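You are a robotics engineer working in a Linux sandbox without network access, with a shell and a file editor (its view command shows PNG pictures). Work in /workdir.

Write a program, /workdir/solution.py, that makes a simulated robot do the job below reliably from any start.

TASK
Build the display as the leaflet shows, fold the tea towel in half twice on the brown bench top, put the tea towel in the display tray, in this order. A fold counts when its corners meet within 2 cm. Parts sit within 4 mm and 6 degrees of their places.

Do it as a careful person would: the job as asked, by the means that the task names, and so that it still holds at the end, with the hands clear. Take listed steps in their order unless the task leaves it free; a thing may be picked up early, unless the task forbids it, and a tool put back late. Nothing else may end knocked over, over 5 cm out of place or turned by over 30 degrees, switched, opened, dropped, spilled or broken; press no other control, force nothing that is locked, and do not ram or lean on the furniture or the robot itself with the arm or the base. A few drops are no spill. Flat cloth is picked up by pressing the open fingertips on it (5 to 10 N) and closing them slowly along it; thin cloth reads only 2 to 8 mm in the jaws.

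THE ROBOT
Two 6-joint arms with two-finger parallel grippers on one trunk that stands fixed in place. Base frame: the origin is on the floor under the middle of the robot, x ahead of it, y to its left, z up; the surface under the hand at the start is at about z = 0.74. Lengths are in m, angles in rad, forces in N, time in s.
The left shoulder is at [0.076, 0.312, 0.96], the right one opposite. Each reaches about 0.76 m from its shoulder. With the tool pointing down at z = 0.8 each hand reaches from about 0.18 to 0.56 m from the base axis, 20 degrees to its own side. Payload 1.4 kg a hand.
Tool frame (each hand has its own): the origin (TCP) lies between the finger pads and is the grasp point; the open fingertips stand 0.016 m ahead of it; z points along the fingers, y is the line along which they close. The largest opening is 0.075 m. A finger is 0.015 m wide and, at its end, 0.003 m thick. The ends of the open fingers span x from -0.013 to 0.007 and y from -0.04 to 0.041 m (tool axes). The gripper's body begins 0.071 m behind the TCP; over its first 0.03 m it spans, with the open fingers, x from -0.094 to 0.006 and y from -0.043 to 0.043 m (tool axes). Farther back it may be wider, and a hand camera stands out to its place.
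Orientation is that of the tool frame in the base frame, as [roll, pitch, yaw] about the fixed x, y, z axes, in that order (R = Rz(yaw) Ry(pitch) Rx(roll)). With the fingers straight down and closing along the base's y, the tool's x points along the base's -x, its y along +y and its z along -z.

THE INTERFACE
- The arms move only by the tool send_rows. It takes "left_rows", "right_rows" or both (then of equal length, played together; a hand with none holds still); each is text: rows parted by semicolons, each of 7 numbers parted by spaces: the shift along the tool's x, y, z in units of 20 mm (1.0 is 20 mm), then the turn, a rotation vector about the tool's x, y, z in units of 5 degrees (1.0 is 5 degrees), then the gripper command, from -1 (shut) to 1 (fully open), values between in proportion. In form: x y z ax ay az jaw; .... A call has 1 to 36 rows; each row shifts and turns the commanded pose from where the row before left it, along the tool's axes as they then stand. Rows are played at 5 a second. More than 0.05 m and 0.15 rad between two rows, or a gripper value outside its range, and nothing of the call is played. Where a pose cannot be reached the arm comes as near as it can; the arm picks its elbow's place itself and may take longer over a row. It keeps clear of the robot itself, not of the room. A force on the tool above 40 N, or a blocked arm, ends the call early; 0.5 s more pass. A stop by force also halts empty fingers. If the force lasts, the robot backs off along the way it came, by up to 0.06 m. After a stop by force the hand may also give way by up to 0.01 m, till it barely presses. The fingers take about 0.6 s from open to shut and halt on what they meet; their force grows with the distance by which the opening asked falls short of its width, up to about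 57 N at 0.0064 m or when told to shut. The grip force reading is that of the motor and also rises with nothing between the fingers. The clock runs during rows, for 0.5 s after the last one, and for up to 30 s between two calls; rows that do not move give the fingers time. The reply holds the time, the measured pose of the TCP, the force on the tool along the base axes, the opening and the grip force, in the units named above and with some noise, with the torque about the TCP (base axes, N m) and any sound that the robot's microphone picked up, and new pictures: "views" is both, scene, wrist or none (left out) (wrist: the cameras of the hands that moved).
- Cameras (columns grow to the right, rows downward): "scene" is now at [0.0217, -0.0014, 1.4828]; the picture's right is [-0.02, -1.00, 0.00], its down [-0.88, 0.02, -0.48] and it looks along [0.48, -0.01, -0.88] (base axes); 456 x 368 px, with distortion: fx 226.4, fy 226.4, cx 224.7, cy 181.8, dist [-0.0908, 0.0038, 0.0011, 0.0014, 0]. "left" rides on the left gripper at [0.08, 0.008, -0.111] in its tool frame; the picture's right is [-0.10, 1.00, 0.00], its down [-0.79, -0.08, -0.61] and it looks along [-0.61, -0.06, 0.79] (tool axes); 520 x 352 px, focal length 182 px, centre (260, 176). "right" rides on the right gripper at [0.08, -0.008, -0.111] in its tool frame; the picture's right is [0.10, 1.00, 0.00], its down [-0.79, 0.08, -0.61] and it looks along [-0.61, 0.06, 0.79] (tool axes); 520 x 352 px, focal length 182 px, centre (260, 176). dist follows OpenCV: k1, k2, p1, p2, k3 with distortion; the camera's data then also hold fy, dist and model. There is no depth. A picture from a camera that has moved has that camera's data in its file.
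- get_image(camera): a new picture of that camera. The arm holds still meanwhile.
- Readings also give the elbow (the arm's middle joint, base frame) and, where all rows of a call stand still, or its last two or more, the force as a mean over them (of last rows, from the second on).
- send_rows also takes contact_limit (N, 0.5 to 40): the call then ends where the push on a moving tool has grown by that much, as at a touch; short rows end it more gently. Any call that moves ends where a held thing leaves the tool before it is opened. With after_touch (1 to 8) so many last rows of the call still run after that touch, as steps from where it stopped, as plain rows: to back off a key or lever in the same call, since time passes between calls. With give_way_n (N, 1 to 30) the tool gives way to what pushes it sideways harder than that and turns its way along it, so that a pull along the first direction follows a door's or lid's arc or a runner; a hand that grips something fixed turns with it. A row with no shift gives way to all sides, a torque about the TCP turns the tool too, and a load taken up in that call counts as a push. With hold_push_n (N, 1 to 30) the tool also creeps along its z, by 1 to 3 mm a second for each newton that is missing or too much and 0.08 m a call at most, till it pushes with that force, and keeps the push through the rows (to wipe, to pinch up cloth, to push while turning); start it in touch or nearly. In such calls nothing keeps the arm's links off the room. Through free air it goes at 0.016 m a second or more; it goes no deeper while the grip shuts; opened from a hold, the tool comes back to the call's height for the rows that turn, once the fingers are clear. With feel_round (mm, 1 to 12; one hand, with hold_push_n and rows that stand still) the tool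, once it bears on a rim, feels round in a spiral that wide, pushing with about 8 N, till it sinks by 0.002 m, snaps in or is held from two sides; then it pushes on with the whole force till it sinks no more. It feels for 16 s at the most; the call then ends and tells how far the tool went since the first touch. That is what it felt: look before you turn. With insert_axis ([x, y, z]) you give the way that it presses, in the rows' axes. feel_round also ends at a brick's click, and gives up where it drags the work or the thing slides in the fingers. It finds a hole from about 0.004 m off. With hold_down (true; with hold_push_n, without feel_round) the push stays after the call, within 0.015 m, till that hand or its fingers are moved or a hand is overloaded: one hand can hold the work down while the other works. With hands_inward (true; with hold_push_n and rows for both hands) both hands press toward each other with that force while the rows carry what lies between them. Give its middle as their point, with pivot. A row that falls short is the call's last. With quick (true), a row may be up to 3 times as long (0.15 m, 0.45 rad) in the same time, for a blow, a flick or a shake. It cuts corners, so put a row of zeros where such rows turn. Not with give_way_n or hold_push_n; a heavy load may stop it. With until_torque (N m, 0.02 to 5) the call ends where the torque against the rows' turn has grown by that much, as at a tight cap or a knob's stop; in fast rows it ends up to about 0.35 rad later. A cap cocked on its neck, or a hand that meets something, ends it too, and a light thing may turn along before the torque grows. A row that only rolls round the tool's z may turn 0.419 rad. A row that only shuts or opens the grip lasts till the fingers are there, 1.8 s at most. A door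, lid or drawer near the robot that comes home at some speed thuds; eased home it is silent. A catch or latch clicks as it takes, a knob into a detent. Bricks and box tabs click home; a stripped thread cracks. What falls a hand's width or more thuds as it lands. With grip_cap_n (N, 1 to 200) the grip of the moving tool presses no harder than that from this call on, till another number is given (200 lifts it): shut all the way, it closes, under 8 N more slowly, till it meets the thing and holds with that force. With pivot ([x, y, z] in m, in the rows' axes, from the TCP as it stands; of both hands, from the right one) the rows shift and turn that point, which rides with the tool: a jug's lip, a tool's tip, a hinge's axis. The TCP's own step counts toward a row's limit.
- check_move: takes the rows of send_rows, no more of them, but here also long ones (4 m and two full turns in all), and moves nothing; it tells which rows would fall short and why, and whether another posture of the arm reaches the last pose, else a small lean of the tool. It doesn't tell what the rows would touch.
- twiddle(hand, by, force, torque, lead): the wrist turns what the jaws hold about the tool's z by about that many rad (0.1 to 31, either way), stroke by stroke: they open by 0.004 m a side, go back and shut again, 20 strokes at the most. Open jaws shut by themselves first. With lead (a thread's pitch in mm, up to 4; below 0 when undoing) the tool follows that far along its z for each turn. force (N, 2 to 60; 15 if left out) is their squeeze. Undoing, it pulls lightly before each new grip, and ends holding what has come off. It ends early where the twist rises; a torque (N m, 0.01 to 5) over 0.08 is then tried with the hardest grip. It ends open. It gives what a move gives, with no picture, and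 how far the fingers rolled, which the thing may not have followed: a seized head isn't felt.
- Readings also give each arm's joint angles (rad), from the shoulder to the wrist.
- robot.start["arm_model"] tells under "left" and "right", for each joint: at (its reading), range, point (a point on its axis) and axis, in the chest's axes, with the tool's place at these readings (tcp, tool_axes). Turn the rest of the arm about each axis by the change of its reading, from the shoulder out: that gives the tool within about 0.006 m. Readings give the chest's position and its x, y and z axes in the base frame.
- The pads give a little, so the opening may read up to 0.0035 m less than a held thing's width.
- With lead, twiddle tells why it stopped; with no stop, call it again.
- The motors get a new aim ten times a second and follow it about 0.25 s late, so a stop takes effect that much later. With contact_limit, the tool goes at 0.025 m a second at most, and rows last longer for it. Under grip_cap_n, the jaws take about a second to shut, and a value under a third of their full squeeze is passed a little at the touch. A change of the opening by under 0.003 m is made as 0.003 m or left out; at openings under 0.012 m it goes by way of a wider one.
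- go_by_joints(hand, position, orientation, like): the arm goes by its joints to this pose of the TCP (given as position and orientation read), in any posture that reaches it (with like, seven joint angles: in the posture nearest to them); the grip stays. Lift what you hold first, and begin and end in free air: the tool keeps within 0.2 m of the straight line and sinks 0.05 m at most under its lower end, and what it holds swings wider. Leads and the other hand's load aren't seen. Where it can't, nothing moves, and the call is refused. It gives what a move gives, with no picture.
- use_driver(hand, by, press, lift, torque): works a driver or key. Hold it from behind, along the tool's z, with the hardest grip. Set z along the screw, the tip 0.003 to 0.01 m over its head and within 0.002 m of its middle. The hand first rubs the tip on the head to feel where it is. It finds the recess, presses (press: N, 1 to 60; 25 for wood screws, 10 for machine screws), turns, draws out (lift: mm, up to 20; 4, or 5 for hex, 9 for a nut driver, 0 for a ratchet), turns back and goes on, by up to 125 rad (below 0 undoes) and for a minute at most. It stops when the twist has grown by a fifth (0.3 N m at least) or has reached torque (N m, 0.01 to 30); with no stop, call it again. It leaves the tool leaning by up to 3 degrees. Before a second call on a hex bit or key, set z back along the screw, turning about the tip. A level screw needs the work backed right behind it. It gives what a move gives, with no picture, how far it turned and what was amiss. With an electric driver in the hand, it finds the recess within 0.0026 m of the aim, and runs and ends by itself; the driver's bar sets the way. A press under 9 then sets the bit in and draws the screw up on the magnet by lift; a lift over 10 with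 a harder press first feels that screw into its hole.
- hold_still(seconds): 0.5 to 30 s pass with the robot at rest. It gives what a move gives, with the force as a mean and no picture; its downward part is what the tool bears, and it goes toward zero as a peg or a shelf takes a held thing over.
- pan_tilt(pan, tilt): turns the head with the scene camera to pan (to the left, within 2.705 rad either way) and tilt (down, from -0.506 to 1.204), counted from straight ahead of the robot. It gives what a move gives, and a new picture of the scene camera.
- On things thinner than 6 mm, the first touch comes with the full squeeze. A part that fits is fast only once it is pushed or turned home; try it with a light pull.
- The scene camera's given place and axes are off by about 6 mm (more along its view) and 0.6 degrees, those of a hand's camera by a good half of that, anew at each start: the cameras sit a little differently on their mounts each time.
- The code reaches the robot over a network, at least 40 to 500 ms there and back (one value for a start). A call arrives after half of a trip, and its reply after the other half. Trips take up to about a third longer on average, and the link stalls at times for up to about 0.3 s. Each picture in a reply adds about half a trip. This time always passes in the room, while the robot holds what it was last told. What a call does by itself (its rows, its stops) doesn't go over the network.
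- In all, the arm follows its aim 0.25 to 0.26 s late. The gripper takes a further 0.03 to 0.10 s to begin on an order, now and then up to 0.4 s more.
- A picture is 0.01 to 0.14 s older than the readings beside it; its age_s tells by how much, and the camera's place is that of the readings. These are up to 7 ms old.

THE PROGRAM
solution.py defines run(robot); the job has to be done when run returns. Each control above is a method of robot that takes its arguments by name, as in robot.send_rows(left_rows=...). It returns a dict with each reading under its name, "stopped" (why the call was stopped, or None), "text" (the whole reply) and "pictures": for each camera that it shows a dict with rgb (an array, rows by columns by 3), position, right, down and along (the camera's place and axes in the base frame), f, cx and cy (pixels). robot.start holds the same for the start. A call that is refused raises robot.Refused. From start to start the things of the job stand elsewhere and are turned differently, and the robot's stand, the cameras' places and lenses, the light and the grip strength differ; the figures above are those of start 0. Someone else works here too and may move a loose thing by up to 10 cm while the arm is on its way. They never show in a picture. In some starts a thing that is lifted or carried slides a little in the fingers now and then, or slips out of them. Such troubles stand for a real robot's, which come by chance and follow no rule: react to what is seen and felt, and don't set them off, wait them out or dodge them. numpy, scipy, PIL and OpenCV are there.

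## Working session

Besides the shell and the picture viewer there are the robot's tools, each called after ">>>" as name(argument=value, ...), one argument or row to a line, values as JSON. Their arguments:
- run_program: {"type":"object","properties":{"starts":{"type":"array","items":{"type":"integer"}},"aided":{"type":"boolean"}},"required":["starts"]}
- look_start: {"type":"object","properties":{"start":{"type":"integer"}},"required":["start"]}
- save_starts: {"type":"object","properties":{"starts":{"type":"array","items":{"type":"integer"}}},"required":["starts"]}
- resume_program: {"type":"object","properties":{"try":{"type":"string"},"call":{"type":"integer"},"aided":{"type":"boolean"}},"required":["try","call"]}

Start 0 reads:
time_s: 0.0
left_position: [0.2544, 0.478, 0.9552]
left_orientation: [-3.14, -0.007, -3.136]
left_contact_force: [-0.1, 0.5, 0.8]
left_ft_torque: [-0.02, 0.0, 0.0]
left_gripper_width: 0.0749
left_finger_force: 0.1
left_joint angles: [-0.641, 0.108, 0.0, 1.812, 1.229, 1.574, -0.635]
left_elbow: [0.099, 0.329, 1.222]
right_position: [0.3118, -0.1143, 0.9924]
right_orientation: [3.129, -0.004, -3.133]
right_contact_force: [0.0, 0.0, 0.3]
right_ft_torque: [0.02, -0.02, 0.03]
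right_gripper_width: 0.0749
right_finger_force: 0.1
right_joint angles: [0.557, 0.297, 0.0, 1.435, 1.407, 1.559, 0.546]
right_elbow: [0.1421, -0.2489, 1.2119]
chest position: [-0.0001, -0.0, 0.96]
chest axes: [[1.0, -0.0004, 0.0], [0.0004, 1.0, 0.0], [0.0, 0.0, 1.0]]
head pan, tilt: [-0.021, 1.073]
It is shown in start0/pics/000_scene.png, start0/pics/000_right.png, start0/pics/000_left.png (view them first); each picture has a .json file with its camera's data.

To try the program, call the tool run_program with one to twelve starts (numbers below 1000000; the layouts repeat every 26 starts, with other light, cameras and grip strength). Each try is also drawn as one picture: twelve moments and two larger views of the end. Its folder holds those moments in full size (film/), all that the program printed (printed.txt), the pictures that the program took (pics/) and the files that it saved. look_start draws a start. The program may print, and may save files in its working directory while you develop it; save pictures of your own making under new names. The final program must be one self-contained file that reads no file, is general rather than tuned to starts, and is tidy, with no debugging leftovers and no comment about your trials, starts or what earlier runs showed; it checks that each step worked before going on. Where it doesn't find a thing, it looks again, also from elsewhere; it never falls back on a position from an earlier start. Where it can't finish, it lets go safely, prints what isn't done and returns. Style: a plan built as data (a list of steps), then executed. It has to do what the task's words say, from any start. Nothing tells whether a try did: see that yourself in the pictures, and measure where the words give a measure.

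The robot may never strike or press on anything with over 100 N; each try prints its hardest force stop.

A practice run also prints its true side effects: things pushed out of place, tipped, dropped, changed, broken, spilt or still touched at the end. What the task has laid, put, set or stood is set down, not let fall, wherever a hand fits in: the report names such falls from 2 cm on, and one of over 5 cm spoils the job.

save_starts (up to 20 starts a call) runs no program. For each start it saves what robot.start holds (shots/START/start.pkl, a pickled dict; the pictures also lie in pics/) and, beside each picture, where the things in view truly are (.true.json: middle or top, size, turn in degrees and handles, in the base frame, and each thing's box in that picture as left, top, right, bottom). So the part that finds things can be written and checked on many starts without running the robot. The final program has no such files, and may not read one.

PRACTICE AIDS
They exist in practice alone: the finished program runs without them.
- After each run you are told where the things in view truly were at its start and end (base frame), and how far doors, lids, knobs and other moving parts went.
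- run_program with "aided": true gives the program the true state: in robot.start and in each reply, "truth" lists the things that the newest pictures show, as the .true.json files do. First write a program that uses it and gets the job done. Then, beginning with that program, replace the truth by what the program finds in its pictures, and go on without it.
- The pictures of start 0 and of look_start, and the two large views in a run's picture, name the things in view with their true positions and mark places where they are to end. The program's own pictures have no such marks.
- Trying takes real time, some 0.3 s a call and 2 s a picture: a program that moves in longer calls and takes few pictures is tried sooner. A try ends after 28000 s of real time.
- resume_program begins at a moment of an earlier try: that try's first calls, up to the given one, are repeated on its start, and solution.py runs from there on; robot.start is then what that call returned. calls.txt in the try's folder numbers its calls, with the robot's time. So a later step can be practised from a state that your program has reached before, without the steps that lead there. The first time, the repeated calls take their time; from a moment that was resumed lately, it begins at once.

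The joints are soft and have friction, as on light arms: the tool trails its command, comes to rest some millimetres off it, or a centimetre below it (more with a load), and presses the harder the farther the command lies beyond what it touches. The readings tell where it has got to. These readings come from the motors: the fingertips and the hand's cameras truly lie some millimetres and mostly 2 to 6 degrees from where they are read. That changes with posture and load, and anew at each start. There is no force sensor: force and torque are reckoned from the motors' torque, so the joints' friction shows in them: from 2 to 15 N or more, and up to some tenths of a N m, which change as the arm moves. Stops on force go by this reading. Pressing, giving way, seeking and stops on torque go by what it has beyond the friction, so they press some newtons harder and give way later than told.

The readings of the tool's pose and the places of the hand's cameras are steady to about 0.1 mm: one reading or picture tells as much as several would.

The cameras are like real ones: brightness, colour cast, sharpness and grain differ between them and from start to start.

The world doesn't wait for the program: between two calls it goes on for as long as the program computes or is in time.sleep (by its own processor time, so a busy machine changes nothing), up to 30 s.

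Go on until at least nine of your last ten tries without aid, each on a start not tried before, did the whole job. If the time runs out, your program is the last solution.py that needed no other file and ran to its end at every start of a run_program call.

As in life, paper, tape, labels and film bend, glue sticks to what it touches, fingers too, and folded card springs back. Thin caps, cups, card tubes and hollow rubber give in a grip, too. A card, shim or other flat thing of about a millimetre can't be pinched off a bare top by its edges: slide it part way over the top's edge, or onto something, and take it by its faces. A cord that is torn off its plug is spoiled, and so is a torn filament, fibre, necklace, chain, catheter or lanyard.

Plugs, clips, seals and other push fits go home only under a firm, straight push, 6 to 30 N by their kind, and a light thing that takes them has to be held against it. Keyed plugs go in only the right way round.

```bash
cd /workdir; ls -laR . | head -50; cat start0/pics/*.json; nproc; free -g; python3 -c "import cv2, scipy, numpy; print(cv2.__version__, scipy.__version__, numpy.__version__)"
```

```text
.:
total 16
drwxr-xr-x  4 agent agent 4096 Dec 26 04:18 .
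drwxr-xr-x 22 root  root  4096 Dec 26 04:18 ..
drwxr-xr-x  2 agent agent 4096 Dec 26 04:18 pics
drwxr-xr-x  3 agent agent 4096 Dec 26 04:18 start0

./pics:
total 8
drwxr-xr-x 2 agent agent 4096 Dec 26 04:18 .
drwxr-xr-x 4 agent agent 4096 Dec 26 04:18 ..

./start0:
total 12
drwxr-xr-x 3 agent agent 4096 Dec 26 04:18 .
drwxr-xr-x 4 agent agent 4096 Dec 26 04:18 ..
drwxr-xr-x 2 agent agent 4096 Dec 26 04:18 pics

./start0/pics:
total 824
drwxr-xr-x 2 agent agent   4096 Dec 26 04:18 .
drwxr-xr-x 3 agent agent   4096 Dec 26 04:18 ..
-rw-r--r-- 1 agent agent    200 Jan  1  1970 000_left.json
-rw-r--r-- 1 agent agent 270085 Jan  1  1970 000_left.png
-rw-r--r-- 1 agent agent    199 Jan  1  1970 000_right.json
-rw-r--r-- 1 agent agent 290336 Jan  1  1970 000_right.png
-rw-r--r-- 1 agent agent    277 Jan  1  1970 000_scene.json
-rw-r--r-- 1 agent agent 261093 Jan  1  1970 000_scene.png
{"position": [0.1751, 0.4853, 1.0671], "right": [0.0926, 0.9957, -0.0021], "down": [0.7919, -0.0723, 0.6064], "along": [0.6036, -0.0578, -0.7952], "f": 182.1, "cx": 260.0, "cy": 176.0, "age_s": 0.024}{"position": [0.2318, -0.1235, 1.1034], "right": [-0.1061, 0.9943, 0.0132], "down": [0.7889, 0.0761, 0.6098], "along": [0.6054, 0.0751, -0.7925], "f": 182.1, "cx": 260.0, "cy": 176.0, "age_s": 0.031}{"position": [0.0217, -0.0014, 1.4828], "right": [-0.0219, -0.9998, 0.0], "down": [-0.8784, 0.0192, -0.4776], "along": [0.4775, -0.0104, -0.8786], "f": 226.4, "cx": 224.7, "cy": 181.8, "fy": 226.4, "dist": [-0.0908, 0.0038, 0.0011, 0.0014, 0], "model": "radial", "age_s": 0.03}2
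               total        used        free      shared  buff/cache   available
Mem:               3           0           3           0           0           3
Swap:              0           0           0
4.12.0 1.16.1 2.3.5
```

View /workdir/start0/pics/000_scene.png

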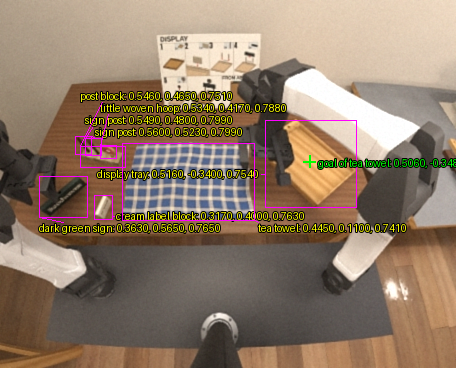

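View /workdir/start0/pics/000_right.png

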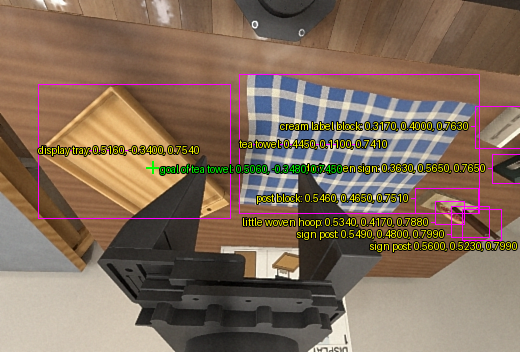

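View /workdir/start0/pics/000_left.png

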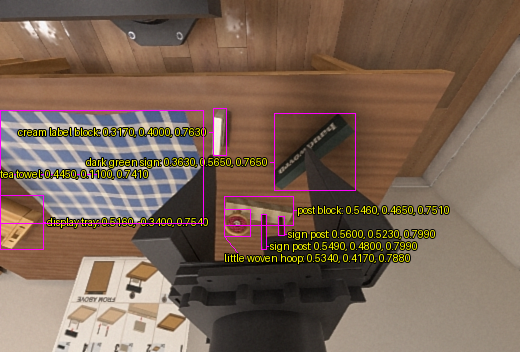

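>>> save_starts(
  starts=[0,1,2,3,4,5,6,7,8,9,10,11,12],
)

```text
shots/0: start.pkl, pics/000_scene.true.json, pics/000_right.true.json, pics/000_left.true.json
shots/1: start.pkl, pics/000_scene.true.json, pics/000_right.true.json, pics/000_left.true.json
shots/2: start.pkl, pics/000_scene.true.json, pics/000_right.true.json, pics/000_left.true.json
shots/3: start.pkl, pics/000_scene.true.json, pics/000_right.true.json, pics/000_left.true.json
shots/4: start.pkl, pics/000_scene.true.json, pics/000_right.true.json, pics/000_left.true.json
shots/5: start.pkl, pics/000_scene.true.json, pics/000_right.true.json, pics/000_left.true.json
shots/6: start.pkl, pics/000_scene.true.json, pics/000_right.true.json, pics/000_left.true.json
shots/7: start.pkl, pics/000_scene.true.json, pics/000_right.true.json, pics/000_left.true.json
shots/8: start.pkl, pics/000_scene.true.json, pics/000_right.true.json, pics/000_left.true.json
shots/9: start.pkl, pics/000_scene.true.json, pics/000_right.true.json, pics/000_left.true.json
shots/10: start.pkl, pics/000_scene.true.json, pics/000_right.true.json, pics/000_left.true.json
shots/11: start.pkl, pics/000_scene.true.json, pics/000_right.true.json, pics/000_left.true.json
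shots/12: start.pkl, pics/000_scene.true.json, pics/000_right.true.json, pics/000_left.true.json
```

>>> look_start(
  start=1,
)

```text
time_s: 0.0
left_position: [0.2717, 0.4529, 0.9556]
left_orientation: [3.142, -0.011, -3.135]
left_contact_force: [0.1, 0.7, -0.2]
left_ft_torque: [0.01, 0.02, -0.03]
left_gripper_width: 0.0751
left_finger_force: 0.0
left_joint angles: [-0.538, 0.112, 0.0, 1.806, 1.232, 1.576, -0.529]
left_elbow: [0.102, 0.3249, 1.222]
right_position: [0.2527, -0.0993, 1.0183]
right_orientation: [3.131, -0.003, -3.131]
right_contact_force: [0.1, 0.2, 0.0]
right_ft_torque: [0.0, 0.02, 0.03]
right_gripper_width: 0.0751
right_finger_force: 0.1
right_joint angles: [0.698, 0.154, 0.0, 1.51, 1.475, 1.56, 0.688]
right_elbow: [0.106, -0.2609, 1.2211]
chest position: [-0.0001, -0.0001, 0.96]
chest axes: [[1.0, -0.0004, 0.0], [0.0004, 1.0, 0.0], [0.0, 0.0, 1.0]]
head pan, tilt: [0.026, 0.946]
pictures: runs/002_start1/pics/000_scene.png, runs/002_start1/pics/000_right.png, runs/002_start1/pics/000_left.png
```

```bash
cd /workdir; ls -R shots/0; cat shots/0/pics/000_scene.true.json; echo; python3 -c "
import pickle
s=pickle.load(open('shots/0/start.pkl','rb'))
for k,v in s.items():
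    if k=='pictures':
        for c,p in v.items(): print(c,{a:(b if a!='rgb' else b.shape) for a,b in p.items()})
    else: print(k,':',v)
"
```

```text
shots/0:
pics
start.pkl

shots/0/pics:
000_left.json
000_left.png
000_left.true.json
000_right.json
000_right.png
000_right.true.json
000_scene.json
000_scene.png
000_scene.true.json
{"time_s": 0.0, "things": [{"name": "display tray", "centre": [0.516, -0.34, 0.754], "size": [0.235, 0.324, 0.028], "yaw": -53.0, "tilt": 0, "foot_top_z": [0.74, 0.768], "box": [265, 120, 356, 207]}, {"name": "sign post", "centre": [0.56, 0.523, 0.799], "size": [0.012, 0.012, 0.11], "yaw": 166.0, "tilt": 0, "foot_top_z": [0.744, 0.854], "box": [75, 136, 91, 154]}, {"name": "sign post", "centre": [0.549, 0.48, 0.799], "size": [0.012, 0.012, 0.11], "yaw": 166.0, "tilt": 0, "foot_top_z": [0.744, 0.854], "box": [85, 138, 101, 155]}, {"name": "dark green sign", "centre": [0.363, 0.565, 0.765], "size": [0.17, 0.02, 0.05], "yaw": 139.0, "tilt": 0, "foot_top_z": [0.74, 0.79], "box": [39, 176, 87, 217]}, {"name": "cream label block", "centre": [0.317, 0.4, 0.763], "size": [0.07, 0.012, 0.046], "yaw": -12.0, "tilt": 0, "foot_top_z": [0.74, 0.786], "box": [94, 195, 112, 219]}, {"name": "little woven hoop", "centre": [0.534, 0.417, 0.788], "size": [0.062, 0.012, 0.088], "yaw": -104.0, "tilt": 0, "foot_top_z": [0.744, 0.832], "box": [100, 145, 116, 158]}, {"name": "tea towel", "centre": [0.445, 0.11, 0.741], "corners": [[0.279, -0.123, 0.741], [0.596, -0.127, 0.745], [0.604, 0.335, 0.741], [0.287, 0.338, 0.741]], "top_z": 0.745, "own_corners": [[0.279, -0.123, 0.741], [0.596, -0.127, 0.745], [0.604, 0.335, 0.741], [0.287, 0.338, 0.741]], "lies_open": 1.0, "box": [122, 143, 254, 220]}, {"name": "brown bench top", "top": [0.63, 0.1, 0.74], "size": [1.34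, 0.78], "yaw": -90.0}, {"name": "display tray", "top": [0.506, -0.348, 0.745], "size": [0.223, 0.288], "yaw": -53.0}, {"name": "post block", "centre": [0.546, 0.465, 0.751], "size": [0.17, 0.05, 0.022], "yaw": -104.0, "tilt": 0, "foot_top_z": [0.74, 0.762], "box": [80, 146, 125, 167]}]}
stopped : None
text : time_s: 0.0
left_position: [0.2544, 0.478, 0.9552]
left_orientation: [-3.14, -0.007, -3.136]
left_contact_force: [-0.1, 0.5, 0.8]
left_ft_torque: [-0.02, 0.0, 0.0]
left_gripper_width: 0.0749
left_finger_force: 0.1
left_joint angles: [-0.641, 0.108, 0.0, 1.812, 1.229, 1.574, -0.635]
left_elbow: [0.099, 0.329, 1.222]
right_position: [0.3118, -0.1143, 0.9924]
right_orientation: [3.129, -0.004, -3.133]
right_contact_force: [0.0, 0.0, 0.3]
right_ft_torque: [0.02, -0.02, 0.03]
right_gripper_width: 0.0749
right_finger_force: 0.1
right_joint angles: [0.557, 0.297, 0.0, 1.435, 1.407, 1.559, 0.546]
right_elbow: [0.1421, -0.2489, 1.2119]
chest position: [-0.0001, -0.0, 0.96]
chest axes: [[1.0, -0.0004, 0.0], [0.0004, 1.0, 0.0], [0.0, 0.0, 1.0]]
head pan, tilt: [-0.021, 1.073]
time_s : 0.0
left_position : [0.2544, 0.478, 0.9552]
left_orientation : [-3.14, -0.007, -3.136]
left_contact_force : [-0.1, 0.5, 0.8]
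left_ft_torque : [-0.02, 0.0, 0.0]
left_gripper_width : 0.0749
left_finger_force : 0.1
left_joint angles : [-0.641, 0.108, 0.0, 1.812, 1.229, 1.574, -0.635]
left_elbow : [0.099, 0.329, 1.222]
right_position : [0.3118, -0.1143, 0.9924]
right_orientation : [3.129, -0.004, -3.133]
right_contact_force : [0.0, 0.0, 0.3]
right_ft_torque : [0.02, -0.02, 0.03]
right_gripper_width : 0.0749
right_finger_force : 0.1
right_joint angles : [0.557, 0.297, 0.0, 1.435, 1.407, 1.559, 0.546]
right_elbow : [0.1421, -0.2489, 1.2119]
chest position : [-0.0001, -0.0, 0.96]
chest axes : [[1.0, -0.0004, 0.0], [0.0004, 1.0, 0.0], [0.0, 0.0, 1.0]]
head pan, tilt : [-0.021, 1.073]
scene {'position': array([ 2.1700e-02, -1.4000e-03,  1.4828e+00]), 'right': array([-0.0219, -0.9998,  0.    ]), 'down': array([-0.8784,  0.0192, -0.4776]), 'along': array([ 0.4775, -0.0104, -0.8786]), 'f': 226.4, 'cx': 224.7, 'cy': 181.8, 'fy': 226.4, 'dist': array([-0.0908,  0.0038,  0.0011,  0.0014,  0.    ]), 'model': 'radial', 'age_s': 0.03, 'rgb': (368, 456, 3)}
right {'position': array([ 0.2318, -0.1235,  1.1034]), 'right': array([-0.1061,  0.9943,  0.0132]), 'down': array([0.7889, 0.0761, 0.6098]), 'along': array([ 0.6054,  0.0751, -0.7925]), 'f': 182.1, 'cx': 260.0, 'cy': 176.0, 'age_s': 0.031, 'rgb': (352, 520, 3)}
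left {'position': array([0.1751, 0.4853, 1.0671]), 'right': array([ 0.0926,  0.9957, -0.0021]), 'down': array([ 0.7919, -0.0723,  0.6064]), 'along': array([ 0.6036, -0.0578, -0.7952]), 'f': 182.1, 'cx': 260.0, 'cy': 176.0, 'age_s': 0.024, 'rgb': (352, 520, 3)}
arm_model : {'left': {'at': [-0.64088, 0.10769, 0.0, 1.81148, 1.22889, 1.57341, -0.63565], 'range': [[-2.58309, 3.01942], [-1.53589, 2.05949], [0.0, 0.0], [0.03491, 3.05433], [-1.53589, 1.53589], [0.03491, 3.10669], [-2.05949, 2.05949]], 'point': [[0.06, 0.3, -0.0409], [0.076, 0.3119, 0.0], [0.076, 0.3119, 0.0], [0.0988, 0.3289, 0.2625], [0.2998, 0.4788, 0.2352], [0.3311, 0.5022, 0.161], [0.2992, 0.4785, 0.1259]], 'axis': [[0.0, 0.0, -1.0], [-0.5979, 0.8016, 0.0], [0.0, 0.0, 0.0], [-0.5979, 0.8016, 0.0], [-0.5979, 0.8016, 0.0], [0.8015, 0.5979, -0.0065], [0.0068, 0.0018, 1.0]], 'slides': [False, False, False, False, False, False, False], 'tcp': [0.2543, 0.478, -0.0048], 'tool_axes': [[-1.0, -0.0053, 0.0068], [-0.0053, 1.0, -0.0018], [-0.0068, -0.0018, -1.0]]}, 'right': {'at': [0.55606, 0.29636, 0.0, 1.43536, 1.40604, 1.55823, 0.54716], 'range': [[-2.58309, 3.01942], [-1.53589, 2.05949], [0.0, 0.0], [0.03491, 3.05433], [-1.53589, 1.53589], [0.03491, 3.10669], [-2.05949, 2.05949]], 'point': [[0.06, -0.3, -0.0409], [0.077, -0.2894, 0.0], [0.077, -0.2894, 0.0], [0.1425, -0.2487, 0.2525], [0.356, -0.116, 0.2725], [0.3898, -0.095, 0.1986], [0.3562, -0.1154, 0.1632]], 'axis': [[0.0, 0.0, 1.0], [-0.5278, 0.8494, 0.0], [0.0, 0.0, 0.0], [-0.5278, 0.8494, 0.0], [-0.5278, 0.8494, 0.0], [-0.8494, -0.5278, -0.0038], [-0.0034, 0.0127, -0.9999]], 'slides': [False, False, False, False, False, False, False], 'tcp': [0.3117, -0.1142, 0.0323], 'tool_axes': [[-1.0, -0.0089, 0.0033], [-0.0089, 0.9999, 0.0127], [-0.0034, 0.0127, -0.9999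]]}}
```

>>> save_starts(
  starts=[13,14,15,16,17,18,19,20,21,22,23,24,25],
)

```text
shots/13: start.pkl, pics/000_scene.true.json, pics/000_right.true.json, pics/000_left.true.json
shots/14: start.pkl, pics/000_scene.true.json, pics/000_right.true.json, pics/000_left.true.json
shots/15: start.pkl, pics/000_scene.true.json, pics/000_right.true.json, pics/000_left.true.json
shots/16: start.pkl, pics/000_scene.true.json, pics/000_right.true.json, pics/000_left.true.json
shots/17: start.pkl, pics/000_scene.true.json, pics/000_right.true.json, pics/000_left.true.json
shots/18: start.pkl, pics/000_scene.true.json, pics/000_right.true.json, pics/000_left.true.json
shots/19: start.pkl, pics/000_scene.true.json, pics/000_right.true.json, pics/000_left.true.json
shots/20: start.pkl, pics/000_scene.true.json, pics/000_right.true.json, pics/000_left.true.json
shots/21: start.pkl, pics/000_scene.true.json, pics/000_right.true.json, pics/000_left.true.json
shots/22: start.pkl, pics/000_scene.true.json, pics/000_right.true.json, pics/000_left.true.json
shots/23: start.pkl, pics/000_scene.true.json, pics/000_right.true.json, pics/000_left.true.json
shots/24: start.pkl, pics/000_scene.true.json, pics/000_right.true.json, pics/000_left.true.json
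shots/25: start.pkl, pics/000_scene.true.json, pics/000_right.true.json, pics/000_left.true.json
```

```bash
cd /workdir; mkdir -p v; cat > mont.py <<'E'
import pickle,cv2,numpy as np,sys
ims=[]
for s in range(26):
    d=pickle.load(open(f'shots/{s}/start.pkl','rb'))
    im=d['pictures']['scene']['rgb'][:,:,::-1].copy()
    cv2.putText(im,str(s),(5,20),0,0.7,(0,0,255),2)
    ims.append(im)
while len(ims)%9: ims.append(ims[0]*0)
for k in range(3):
    g=ims[9*k:9*k+9]
    cv2.imwrite(f'v/m{k}.png',np.vstack([np.hstack(g[3*i:3*i+3]) for i in range(3)]))
d=pickle.load(open(f'shots/0/start.pkl','rb'))
im=d['pictures']['scene']['rgb'][:,:,::-1]
cv2.imwrite('v/a.png',cv2.resize(im,None,fx=3,fy=3,interpolation=cv2.INTER_CUBIC))
E
python3 mont.py; python3 - <<'E'
import json
for s in range(26):
    T={}
    for c in ['scene','left','right']:
        for t in json.load(open(f'/workdir/shots/{s}/pics/000_{c}.true.json'))['things']:
            T[(t['name'],tuple(t.get('centre',t.get('top'))))]=t
    print('---',s)
    for k,t in sorted(T.items()):
        print('  ',t['name'],t.get('centre',t.get('top')),t.get('size'),t.get('yaw'),t.get('corners',''))
E
```

```text
--- 0
   brown bench top [0.63, 0.1, 0.74] [1.34, 0.78] -90.0 
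   cream label block [0.317, 0.4, 0.763] [0.07, 0.012, 0.046] -12.0 
   dark green sign [0.363, 0.565, 0.765] [0.17, 0.02, 0.05] 139.0 
   display tray [0.506, -0.348, 0.745] [0.223, 0.288] -53.0 
   display tray [0.516, -0.34, 0.754] [0.235, 0.324, 0.028] -53.0 
   little woven hoop [0.534, 0.417, 0.788] [0.062, 0.012, 0.088] -104.0 
   post block [0.546, 0.465, 0.751] [0.17, 0.05, 0.022] -104.0 
   sign post [0.549, 0.48, 0.799] [0.012, 0.012, 0.11] 166.0 
   sign post [0.56, 0.523, 0.799] [0.012, 0.012, 0.11] 166.0 
   tea towel [0.445, 0.11, 0.741] None None [[0.279, -0.123, 0.741], [0.596, -0.127, 0.745], [0.604, 0.335, 0.741], [0.287, 0.338, 0.741]]
--- 1
   brown bench top [0.68, 0.05, 0.74] [1.34, 0.78] -90.0 
   cream label block [0.385, 0.36, 0.763] [0.07, 0.012, 0.046] -76.0 
   dark green sign [0.62, 0.601, 0.765] [0.17, 0.02, 0.05] -9.0 
   display tray [0.551, -0.407, 0.754] [0.235, 0.324, 0.028] 26.0 
   display tray [0.556, -0.418, 0.745] [0.223, 0.288] 26.0 
   little woven hoop [0.51, 0.341, 0.788] [0.062, 0.012, 0.088] -83.0 
   post block [0.504, 0.39, 0.751] [0.17, 0.05, 0.022] -83.0 
   sign post [0.496, 0.45, 0.799] [0.012, 0.012, 0.11] -173.0 
   sign post [0.502, 0.405, 0.799] [0.012, 0.012, 0.11] -173.0 
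   tea towel [0.541, 0.031, 0.741] None None [[0.374, -0.201, 0.741], [0.691, -0.206, 0.745], [0.701, 0.255, 0.741], [0.384, 0.26, 0.741]]
--- 2
   brown bench top [0.63, -0.1, 0.74] [1.34, 0.78] -90.0 
   cream label block [0.66, 0.181, 0.763] [0.07, 0.012, 0.046] 156.0 
   dark green sign [0.323, 0.237, 0.765] [0.17, 0.02, 0.05] -122.0 
   display tray [0.507, -0.542, 0.754] [0.235, 0.324, 0.028] 55.0 
   display tray [0.517, -0.549, 0.745] [0.223, 0.288] 55.0 
   little woven hoop [0.451, 0.221, 0.788] [0.062, 0.012, 0.088] -98.0 
   post block [0.458, 0.271, 0.751] [0.17, 0.05, 0.022] -98.0 
   sign post [0.46, 0.286, 0.799] [0.012, 0.012, 0.11] 172.0 
   sign post [0.467, 0.33, 0.799] [0.012, 0.012, 0.11] 172.0 
   tea towel [0.445, -0.09, 0.741] None None [[0.279, -0.323, 0.741], [0.596, -0.327, 0.745], [0.604, 0.135, 0.741], [0.287, 0.138, 0.741]]
--- 3
   brown bench top [0.58, 0.0, 0.74] [1.34, 0.78] -90.0 
   cream label block [0.436, 0.314, 0.763] [0.07, 0.012, 0.046] -56.0 
   dark green sign [0.327, 0.401, 0.765] [0.17, 0.02, 0.05] -114.0 
   display leaflet [0.688, 0.004, 0.873] [0.42, 0.193, 0.265] -96.0 
   display tray [0.502, -0.433, 0.754] [0.235, 0.324, 0.028] 29.0 
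   display tray [0.508, -0.443, 0.745] [0.223, 0.288] 29.0 
   little woven hoop [0.602, 0.328, 0.788] [0.062, 0.012, 0.088] -87.0 
   post block [0.599, 0.378, 0.751] [0.17, 0.05, 0.022] -87.0 
   sign post [0.595, 0.437, 0.799] [0.012, 0.012, 0.11] -177.0 
   sign post [0.598, 0.393, 0.799] [0.012, 0.012, 0.11] -177.0 
   tea towel [0.375, 0.009, 0.741] None None [[0.515, -0.234, 0.745], [0.544, 0.226, 0.741], [0.227, 0.244, 0.741], [0.199, -0.216, 0.741]]
--- 4
   brown bench top [0.63, 0.0, 0.74] [1.34, 0.78] -90.0 
   cream label block [0.303, 0.294, 0.763] [0.07, 0.012, 0.046] -129.0 
   dark green sign [0.467, 0.554, 0.765] [0.17, 0.02, 0.05] -179.0 
   display tray [0.487, -0.455, 0.754] [0.235, 0.324, 0.028] 38.0 
   display tray [0.494, -0.464, 0.745] [0.223, 0.288] 38.0 
   little woven hoop [0.512, 0.351, 0.788] [0.062, 0.012, 0.088] -91.0 
   post block [0.513, 0.401, 0.751] [0.17, 0.05, 0.022] -91.0 
   sign post [0.513, 0.416, 0.799] [0.012, 0.012, 0.11] 179.0 
   sign post [0.514, 0.461, 0.799] [0.012, 0.012, 0.11] 179.0 
   tea towel [0.474, -0.019, 0.741] None None [[0.6, -0.27, 0.745], [0.655, 0.188, 0.741], [0.34, 0.224, 0.741], [0.286, -0.234, 0.741]]
--- 5
   brown bench top [0.63, -0.05, 0.74] [1.34, 0.78] -90.0 
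   cream label block [0.314, 0.221, 0.763] [0.07, 0.012, 0.046] 167.0 
   dark green sign [0.434, 0.357, 0.765] [0.17, 0.02, 0.05] -108.0 
   display tray [0.487, -0.419, 0.754] [0.235, 0.324, 0.028] 94.0 
   display tray [0.499, -0.418, 0.745] [0.223, 0.288] 94.0 
   little woven hoop [0.539, 0.246, 0.788] [0.062, 0.012, 0.088] -123.0 
   post block [0.566, 0.287, 0.751] [0.17, 0.05, 0.022] -123.0 
   sign post [0.574, 0.3, 0.799] [0.012, 0.012, 0.11] 147.0 
   sign post [0.598, 0.338, 0.799] [0.012, 0.012, 0.11] 147.0 
   tea towel [0.445, -0.04, 0.741] None None [[0.279, -0.273, 0.741], [0.596, -0.277, 0.745], [0.604, 0.185, 0.741], [0.287, 0.188, 0.741]]
--- 6
   brown bench top [0.58, -0.1, 0.74] [1.34, 0.78] -90.0 
   cream label block [0.62, 0.25, 0.763] [0.07, 0.012, 0.046] 62.0 
   dark green sign [0.306, 0.239, 0.765] [0.17, 0.02, 0.05] -30.0 
   display tray [0.566, -0.542, 0.754] [0.235, 0.324, 0.028] 91.0 
   display tray [0.578, -0.542, 0.745] [0.223, 0.288] 91.0 
   little woven hoop [0.488, 0.256, 0.788] [0.062, 0.012, 0.088] -71.0 
   post block [0.472, 0.303, 0.751] [0.17, 0.05, 0.022] -71.0 
   sign post [0.453, 0.36, 0.799] [0.012, 0.012, 0.11] -161.0 
   sign post [0.467, 0.318, 0.799] [0.012, 0.012, 0.11] -161.0 
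   tea towel [0.412, -0.098, 0.741] None None [[0.552, -0.341, 0.745], [0.582, 0.119, 0.741], [0.265, 0.137, 0.741], [0.236, -0.323, 0.741]]
--- 7
   brown bench top [0.63, 0.05, 0.74] [1.34, 0.78] -90.0 
   cream label block [0.707, 0.38, 0.763] [0.07, 0.012, 0.046] 108.0 
   dark green sign [0.368, 0.418, 0.765] [0.17, 0.02, 0.05] -106.0 
   display tray [0.54, -0.397, 0.754] [0.235, 0.324, 0.028] 119.0 
   display tray [0.55, -0.391, 0.745] [0.223, 0.288] 119.0 
   little woven hoop [0.452, 0.357, 0.788] [0.062, 0.012, 0.088] -102.0 
   post block [0.463, 0.406, 0.751] [0.17, 0.05, 0.022] -102.0 
   sign post [0.466, 0.421, 0.799] [0.012, 0.012, 0.11] 168.0 
   sign post [0.475, 0.465, 0.799] [0.012, 0.012, 0.11] 168.0 
   tea towel [0.445, 0.06, 0.741] None None [[0.279, -0.173, 0.741], [0.596, -0.177, 0.745], [0.604, 0.285, 0.741], [0.287, 0.288, 0.741]]
--- 8
   brown bench top [0.58, 0.05, 0.74] [1.34, 0.78] -90.0 
   cream label block [0.288, 0.334, 0.763] [0.07, 0.012, 0.046] 30.0 
   dark green sign [0.281, 0.523, 0.765] [0.17, 0.02, 0.05] 113.0 
   display tray [0.445, -0.388, 0.754] [0.235, 0.324, 0.028] 3.0 
   display tray [0.446, -0.4, 0.745] [0.223, 0.288] 3.0 
   little woven hoop [0.546, 0.368, 0.788] [0.062, 0.012, 0.088] -54.0 
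   post block [0.517, 0.408, 0.751] [0.17, 0.05, 0.022] -54.0 
   sign post [0.481, 0.457, 0.799] [0.012, 0.012, 0.11] -144.0 
   sign post [0.508, 0.42, 0.799] [0.012, 0.012, 0.11] -144.0 
   tea towel [0.422, 0.04, 0.741] None None [[0.258, -0.194, 0.741], [0.574, -0.196, 0.745], [0.58, 0.265, 0.741], [0.263, 0.267, 0.741]]
--- 9
   brown bench top [0.53, 0.05, 0.74] [1.34, 0.78] -90.0 
   cream label block [0.482, 0.305, 0.763] [0.07, 0.012, 0.046] 180.0 
   dark green sign [0.247, 0.535, 0.765] [0.17, 0.02, 0.05] 173.0 
   display tray [0.325, -0.32, 0.745] [0.223, 0.288] -95.0 
   display tray [0.337, -0.321, 0.754] [0.235, 0.324, 0.028] -95.0 
   little woven hoop [0.473, 0.416, 0.788] [0.062, 0.012, 0.088] -60.0 
   post block [0.448, 0.46, 0.751] [0.17, 0.05, 0.022] -60.0 
   sign post [0.419, 0.512, 0.799] [0.012, 0.012, 0.11] -150.0 
   sign post [0.441, 0.473, 0.799] [0.012, 0.012, 0.11] -150.0 
   tea towel [0.345, 0.06, 0.741] None None [[0.179, -0.173, 0.741], [0.496, -0.177, 0.745], [0.504, 0.285, 0.741], [0.187, 0.288, 0.741]]
--- 10
   brown bench top [0.58, 0.05, 0.74] [1.34, 0.78] -90.0 
   cream label block [0.305, 0.569, 0.763] [0.07, 0.012, 0.046] -94.0 
   dark green sign [0.341, 0.399, 0.765] [0.17, 0.02, 0.05] -24.0 
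   display tray [0.438, -0.376, 0.745] [0.223, 0.288] -89.0 
   display tray [0.45, -0.376, 0.754] [0.235, 0.324, 0.028] -89.0 
   little woven hoop [0.551, 0.421, 0.788] [0.062, 0.012, 0.088] -52.0 
   post block [0.52, 0.46, 0.751] [0.17, 0.05, 0.022] -52.0 
   sign post [0.483, 0.507, 0.799] [0.012, 0.012, 0.11] -142.0 
   sign post [0.511, 0.472, 0.799] [0.012, 0.012, 0.11] -142.0 
   tea towel [0.414, 0.072, 0.741] None None [[0.553, -0.172, 0.745], [0.584, 0.288, 0.741], [0.268, 0.308, 0.741], [0.237, -0.153, 0.741]]
--- 11
   brown bench top [0.58, 0.05, 0.74] [1.34, 0.78] -90.0 
   cream label block [0.331, 0.539, 0.763] [0.07, 0.012, 0.046] 43.0 
   dark green sign [0.31, 0.403, 0.765] [0.17, 0.02, 0.05] 147.0 
   display tray [0.379, -0.38, 0.745] [0.223, 0.288] -12.0 
   display tray [0.382, -0.369, 0.754] [0.235, 0.324, 0.028] -12.0 
   little woven hoop [0.508, 0.419, 0.788] [0.062, 0.012, 0.088] -115.0 
   post block [0.529, 0.464, 0.751] [0.17, 0.05, 0.022] -115.0 
   sign post [0.536, 0.478, 0.799] [0.012, 0.012, 0.11] 155.0 
   sign post [0.555, 0.518, 0.799] [0.012, 0.012, 0.11] 155.0 
   tea towel [0.447, 0.047, 0.741] None None [[0.548, -0.215, 0.745], [0.648, 0.236, 0.741], [0.337, 0.302, 0.741], [0.239, -0.149, 0.741]]
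--- 12
   brown bench top [0.58, -0.05, 0.74] [1.34, 0.78] -90.0 
   cream label block [0.272, 0.389, 0.763] [0.07, 0.012, 0.046] 69.0 
   dark green sign [0.321, 0.248, 0.765] [0.17, 0.02, 0.05] -9.0 
   display tray [0.426, -0.482, 0.754] [0.235, 0.324, 0.028] 85.0 
   display tray [0.438, -0.483, 0.745] [0.223, 0.288] 85.0 
   little woven hoop [0.464, 0.252, 0.788] [0.062, 0.012, 0.088] -114.0 
   post block [0.484, 0.298, 0.751] [0.17, 0.05, 0.022] -114.0 
   sign post [0.49, 0.312, 0.799] [0.012, 0.012, 0.11] 156.0 
   sign post [0.509, 0.353, 0.799] [0.012, 0.012, 0.11] 156.0 
   tea towel [0.395, -0.04, 0.741] None None [[0.229, -0.273, 0.741], [0.546, -0.277, 0.745], [0.554, 0.185, 0.741], [0.237, 0.188, 0.741]]
--- 13
   brown bench top [0.58, 0.0, 0.74] [1.34, 0.78] -90.0 
   cream label block [0.275, 0.471, 0.763] [0.07, 0.012, 0.046] -106.0 
   dark green sign [0.302, 0.331, 0.765] [0.17, 0.02, 0.05] -21.0 
   display tray [0.425, -0.402, 0.745] [0.223, 0.288] -71.0 
   display tray [0.436, -0.398, 0.754] [0.235, 0.324, 0.028] -71.0 
   little woven hoop [0.514, 0.32, 0.788] [0.062, 0.012, 0.088] -104.0 
   post block [0.526, 0.368, 0.751] [0.17, 0.05, 0.022] -104.0 
   sign post [0.53, 0.383, 0.799] [0.012, 0.012, 0.11] 166.0 
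   sign post [0.541, 0.426, 0.799] [0.012, 0.012, 0.11] 166.0 
   tea towel [0.395, 0.01, 0.741] None None [[0.229, -0.223, 0.741], [0.546, -0.227, 0.745], [0.554, 0.235, 0.741], [0.237, 0.238, 0.741]]
--- 14
   brown bench top [0.63, -0.05, 0.74] [1.34, 0.78] -90.0 
   cream label block [0.651, 0.366, 0.763] [0.07, 0.012, 0.046] -142.0 
   dark green sign [0.338, 0.4, 0.765] [0.17, 0.02, 0.05] 83.0 
   display tray [0.549, -0.425, 0.754] [0.235, 0.324, 0.028] 86.0 
   display tray [0.561, -0.426, 0.745] [0.223, 0.288] 86.0 
   little woven hoop [0.517, 0.258, 0.788] [0.062, 0.012, 0.088] -90.0 
   post block [0.517, 0.308, 0.751] [0.17, 0.05, 0.022] -90.0 
   sign post [0.517, 0.323, 0.799] [0.012, 0.012, 0.11] 180.0 
   sign post [0.517, 0.368, 0.799] [0.012, 0.012, 0.11] 180.0 
   tea towel [0.445, -0.04, 0.741] None None [[0.279, -0.273, 0.741], [0.596, -0.277, 0.745], [0.604, 0.185, 0.741], [0.287, 0.188, 0.741]]
--- 15
   brown bench top [0.58, 0.1, 0.74] [1.34, 0.78] -90.0 
   cream label block [0.369, 0.465, 0.763] [0.07, 0.012, 0.046] -140.0 
   dark green sign [0.443, 0.622, 0.765] [0.17, 0.02, 0.05] -165.0 
   display tray [0.479, -0.342, 0.754] [0.235, 0.324, 0.028] 103.0 
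   display tray [0.491, -0.339, 0.745] [0.223, 0.288] 103.0 
   little woven hoop [0.571, 0.423, 0.788] [0.062, 0.012, 0.088] -64.0 
   post block [0.549, 0.468, 0.751] [0.17, 0.05, 0.022] -64.0 
   sign post [0.522, 0.522, 0.799] [0.012, 0.012, 0.11] -154.0 
   sign post [0.542, 0.481, 0.799] [0.012, 0.012, 0.11] -154.0 
   tea towel [0.395, 0.11, 0.741] None None [[0.229, -0.123, 0.741], [0.546, -0.127, 0.745], [0.554, 0.335, 0.741], [0.237, 0.338, 0.741]]
--- 16
   brown bench top [0.58, 0.05, 0.74] [1.34, 0.78] -90.0 
   cream label block [0.395, 0.372, 0.763] [0.07, 0.012, 0.046] 174.0 
   dark green sign [0.249, 0.408, 0.765] [0.17, 0.02, 0.05] -88.0 
   display tray [0.428, -0.381, 0.754] [0.235, 0.324, 0.028] 16.0 
   display tray [0.431, -0.392, 0.745] [0.223, 0.288] 16.0 
   little woven hoop [0.489, 0.363, 0.788] [0.062, 0.012, 0.088] -106.0 
   post block [0.503, 0.411, 0.751] [0.17, 0.05, 0.022] -106.0 
   sign post [0.507, 0.425, 0.799] [0.012, 0.012, 0.11] 164.0 
   sign post [0.52, 0.468, 0.799] [0.012, 0.012, 0.11] 164.0 
   tea towel [0.384, 0.043, 0.741] None None [[0.23, -0.198, 0.741], [0.547, -0.186, 0.745], [0.532, 0.275, 0.741], [0.215, 0.263, 0.741]]
--- 17
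   brown bench top [0.63, 0.05, 0.74] [1.34, 0.78] -90.0 
   cream label block [0.331, 0.499, 0.763] [0.07, 0.012, 0.046] 0.0 
   dark green sign [0.453, 0.442, 0.765] [0.17, 0.02, 0.05] 59.0 
   display tray [0.548, -0.372, 0.754] [0.235, 0.324, 0.028] 111.0 
   display tray [0.56, -0.368, 0.745] [0.223, 0.288] 111.0 
   little woven hoop [0.568, 0.379, 0.788] [0.062, 0.012, 0.088] -105.0 
   post block [0.582, 0.427, 0.751] [0.17, 0.05, 0.022] -105.0 
   sign post [0.586, 0.441, 0.799] [0.012, 0.012, 0.11] 165.0 
   sign post [0.598, 0.485, 0.799] [0.012, 0.012, 0.11] 165.0 
   tea towel [0.445, 0.06, 0.741] None None [[0.279, -0.173, 0.741], [0.596, -0.177, 0.745], [0.604, 0.285, 0.741], [0.287, 0.288, 0.741]]
--- 18
   brown bench top [0.63, -0.1, 0.74] [1.34, 0.78] -90.0 
   cream label block [0.375, 0.328, 0.763] [0.07, 0.012, 0.046] -142.0 
   dark green sign [0.395, 0.237, 0.765] [0.17, 0.02, 0.05] 15.0 
   display tray [0.515, -0.532, 0.754] [0.235, 0.324, 0.028] 43.0 
   display tray [0.523, -0.541, 0.745] [0.223, 0.288] 43.0 
   little woven hoop [0.543, 0.195, 0.788] [0.062, 0.012, 0.088] -84.0 
   post block [0.538, 0.245, 0.751] [0.17, 0.05, 0.022] -84.0 
   sign post [0.532, 0.305, 0.799] [0.012, 0.012, 0.11] -174.0 
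   sign post [0.537, 0.26, 0.799] [0.012, 0.012, 0.11] -174.0 
   tea towel [0.445, -0.09, 0.741] None None [[0.279, -0.323, 0.741], [0.596, -0.327, 0.745], [0.604, 0.135, 0.741], [0.287, 0.138, 0.741]]
--- 19
   brown bench top [0.63, 0.1, 0.74] [1.34, 0.78] -90.0 
   cream label block [0.295, 0.384, 0.763] [0.07, 0.012, 0.046] 15.0 
   dark green sign [0.475, 0.463, 0.765] [0.17, 0.02, 0.05] -85.0 
   display tray [0.517, -0.351, 0.754] [0.235, 0.324, 0.028] 17.0 
   display tray [0.52, -0.362, 0.745] [0.223, 0.288] 17.0 
   little woven hoop [0.574, 0.466, 0.788] [0.062, 0.012, 0.088] -80.0 
   post block [0.565, 0.515, 0.751] [0.17, 0.05, 0.022] -80.0 
   sign post [0.555, 0.574, 0.799] [0.012, 0.012, 0.11] -170.0 
   sign post [0.563, 0.53, 0.799] [0.012, 0.012, 0.11] -170.0 
   tea towel [0.495, 0.118, 0.741] None None [[0.347, -0.127, 0.741], [0.663, -0.107, 0.745], [0.637, 0.354, 0.741], [0.321, 0.334, 0.741]]
--- 20
   brown bench top [0.63, 0.1, 0.74] [1.34, 0.78] -90.0 
   cream label block [0.296, 0.44, 0.763] [0.07, 0.012, 0.046] -83.0 
   dark green sign [0.431, 0.616, 0.765] [0.17, 0.02, 0.05] 8.0 
   display tray [0.491, -0.359, 0.745] [0.223, 0.288] -9.0 
   display tray [0.493, -0.347, 0.754] [0.235, 0.324, 0.028] -9.0 
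   little woven hoop [0.506, 0.423, 0.788] [0.062, 0.012, 0.088] -59.0 
   post block [0.48, 0.466, 0.751] [0.17, 0.05, 0.022] -59.0 
   sign post [0.448, 0.517, 0.799] [0.012, 0.012, 0.11] -149.0 
   sign post [0.472, 0.479, 0.799] [0.012, 0.012, 0.11] -149.0 
   tea towel [0.464, 0.094, 0.741] None None [[0.298, -0.139, 0.741], [0.615, -0.143, 0.745], [0.623, 0.319, 0.741], [0.306, 0.322, 0.741]]
--- 21
   brown bench top [0.58, -0.05, 0.74] [1.34, 0.78] -90.0 
   cream label block [0.344, 0.268, 0.763] [0.07, 0.012, 0.046] 34.0 
   dark green sign [0.373, 0.46, 0.765] [0.17, 0.02, 0.05] -90.0 
   display tray [0.415, -0.516, 0.745] [0.223, 0.288] -8.0 
   display tray [0.417, -0.504, 0.754] [0.235, 0.324, 0.028] -8.0 
   little woven hoop [0.47, 0.242, 0.788] [0.062, 0.012, 0.088] -78.0 
   post block [0.46, 0.291, 0.751] [0.17, 0.05, 0.022] -78.0 
   sign post [0.447, 0.349, 0.799] [0.012, 0.012, 0.11] -168.0 
   sign post [0.457, 0.305, 0.799] [0.012, 0.012, 0.11] -168.0 
   tea towel [0.379, -0.048, 0.741] None None [[0.507, -0.298, 0.745], [0.559, 0.16, 0.741], [0.244, 0.194, 0.741], [0.192, -0.264, 0.741]]
--- 22
   brown bench top [0.58, -0.05, 0.74] [1.34, 0.78] -90.0 
   cream label block [0.302, 0.365, 0.763] [0.07, 0.012, 0.046] 27.0 
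   dark green sign [0.384, 0.296, 0.765] [0.17, 0.02, 0.05] 98.0 
   display tray [0.492, -0.461, 0.754] [0.235, 0.324, 0.028] 81.0 
   display tray [0.504, -0.463, 0.745] [0.223, 0.288] 81.0 
   little woven hoop [0.521, 0.289, 0.788] [0.062, 0.012, 0.088] -57.0 
   post block [0.494, 0.331, 0.751] [0.17, 0.05, 0.022] -57.0 
   sign post [0.462, 0.382, 0.799] [0.012, 0.012, 0.11] -147.0 
   sign post [0.486, 0.344, 0.799] [0.012, 0.012, 0.11] -147.0 
   tea towel [0.395, -0.04, 0.741] None None [[0.229, -0.273, 0.741], [0.546, -0.277, 0.745], [0.554, 0.185, 0.741], [0.237, 0.188, 0.741]]
--- 23
   brown bench top [0.63, -0.1, 0.74] [1.34, 0.78] -90.0 
   cream label block [0.469, 0.23, 0.763] [0.07, 0.012, 0.046] -179.0 
   dark green sign [0.375, 0.327, 0.765] [0.17, 0.02, 0.05] 70.0 
   display tray [0.441, -0.515, 0.745] [0.223, 0.288] -94.0 
   display tray [0.453, -0.516, 0.754] [0.235, 0.324, 0.028] -94.0 
   little woven hoop [0.613, 0.216, 0.788] [0.062, 0.012, 0.088] -97.0 
   post block [0.619, 0.265, 0.751] [0.17, 0.05, 0.022] -97.0 
   sign post [0.621, 0.28, 0.799] [0.012, 0.012, 0.11] 173.0 
   sign post [0.626, 0.325, 0.799] [0.012, 0.012, 0.11] 173.0 
   tea towel [0.445, -0.09, 0.741] None None [[0.279, -0.323, 0.741], [0.596, -0.327, 0.745], [0.604, 0.135, 0.741], [0.287, 0.138, 0.741]]
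--- 24
   brown bench top [0.58, 0.05, 0.74] [1.34, 0.78] -90.0 
   cream label block [0.358, 0.39, 0.763] [0.07, 0.012, 0.046] 0.0 
   dark green sign [0.285, 0.516, 0.765] [0.17, 0.02, 0.05] -61.0 
   display tray [0.461, -0.358, 0.754] [0.235, 0.324, 0.028] 67.0 
   display tray [0.472, -0.362, 0.745] [0.223, 0.288] 67.0 
   little woven hoop [0.537, 0.398, 0.788] [0.062, 0.012, 0.088] -71.0 
   post block [0.52, 0.445, 0.751] [0.17, 0.05, 0.022] -71.0 
   sign post [0.5, 0.502, 0.799] [0.012, 0.012, 0.11] -161.0 
   sign post [0.515, 0.46, 0.799] [0.012, 0.012, 0.11] -161.0 
   tea towel [0.416, 0.038, 0.741] None None [[0.558, -0.204, 0.745], [0.584, 0.256, 0.741], [0.267, 0.272, 0.741], [0.242, -0.189, 0.741]]
--- 25
   brown bench top [0.68, 0.05, 0.74] [1.34, 0.78] -90.0 
   cream label block [0.478, 0.444, 0.763] [0.07, 0.012, 0.046] 141.0 
   dark green sign [0.343, 0.491, 0.765] [0.17, 0.02, 0.05] -102.0 
   display tray [0.475, -0.417, 0.745] [0.223, 0.288] -53.0 
   display tray [0.484, -0.41, 0.754] [0.235, 0.324, 0.028] -53.0 
   little woven hoop [0.598, 0.406, 0.788] [0.062, 0.012, 0.088] -83.0 
   post block [0.592, 0.456, 0.751] [0.17, 0.05, 0.022] -83.0 
   sign post [0.585, 0.515, 0.799] [0.012, 0.012, 0.11] -173.0 
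   sign post [0.591, 0.471, 0.799] [0.012, 0.012, 0.11] -173.0 
   tea towel [0.497, 0.075, 0.741] None None [[0.341, -0.165, 0.741], [0.658, -0.155, 0.745], [0.647, 0.306, 0.741], [0.33, 0.297, 0.741]]
```

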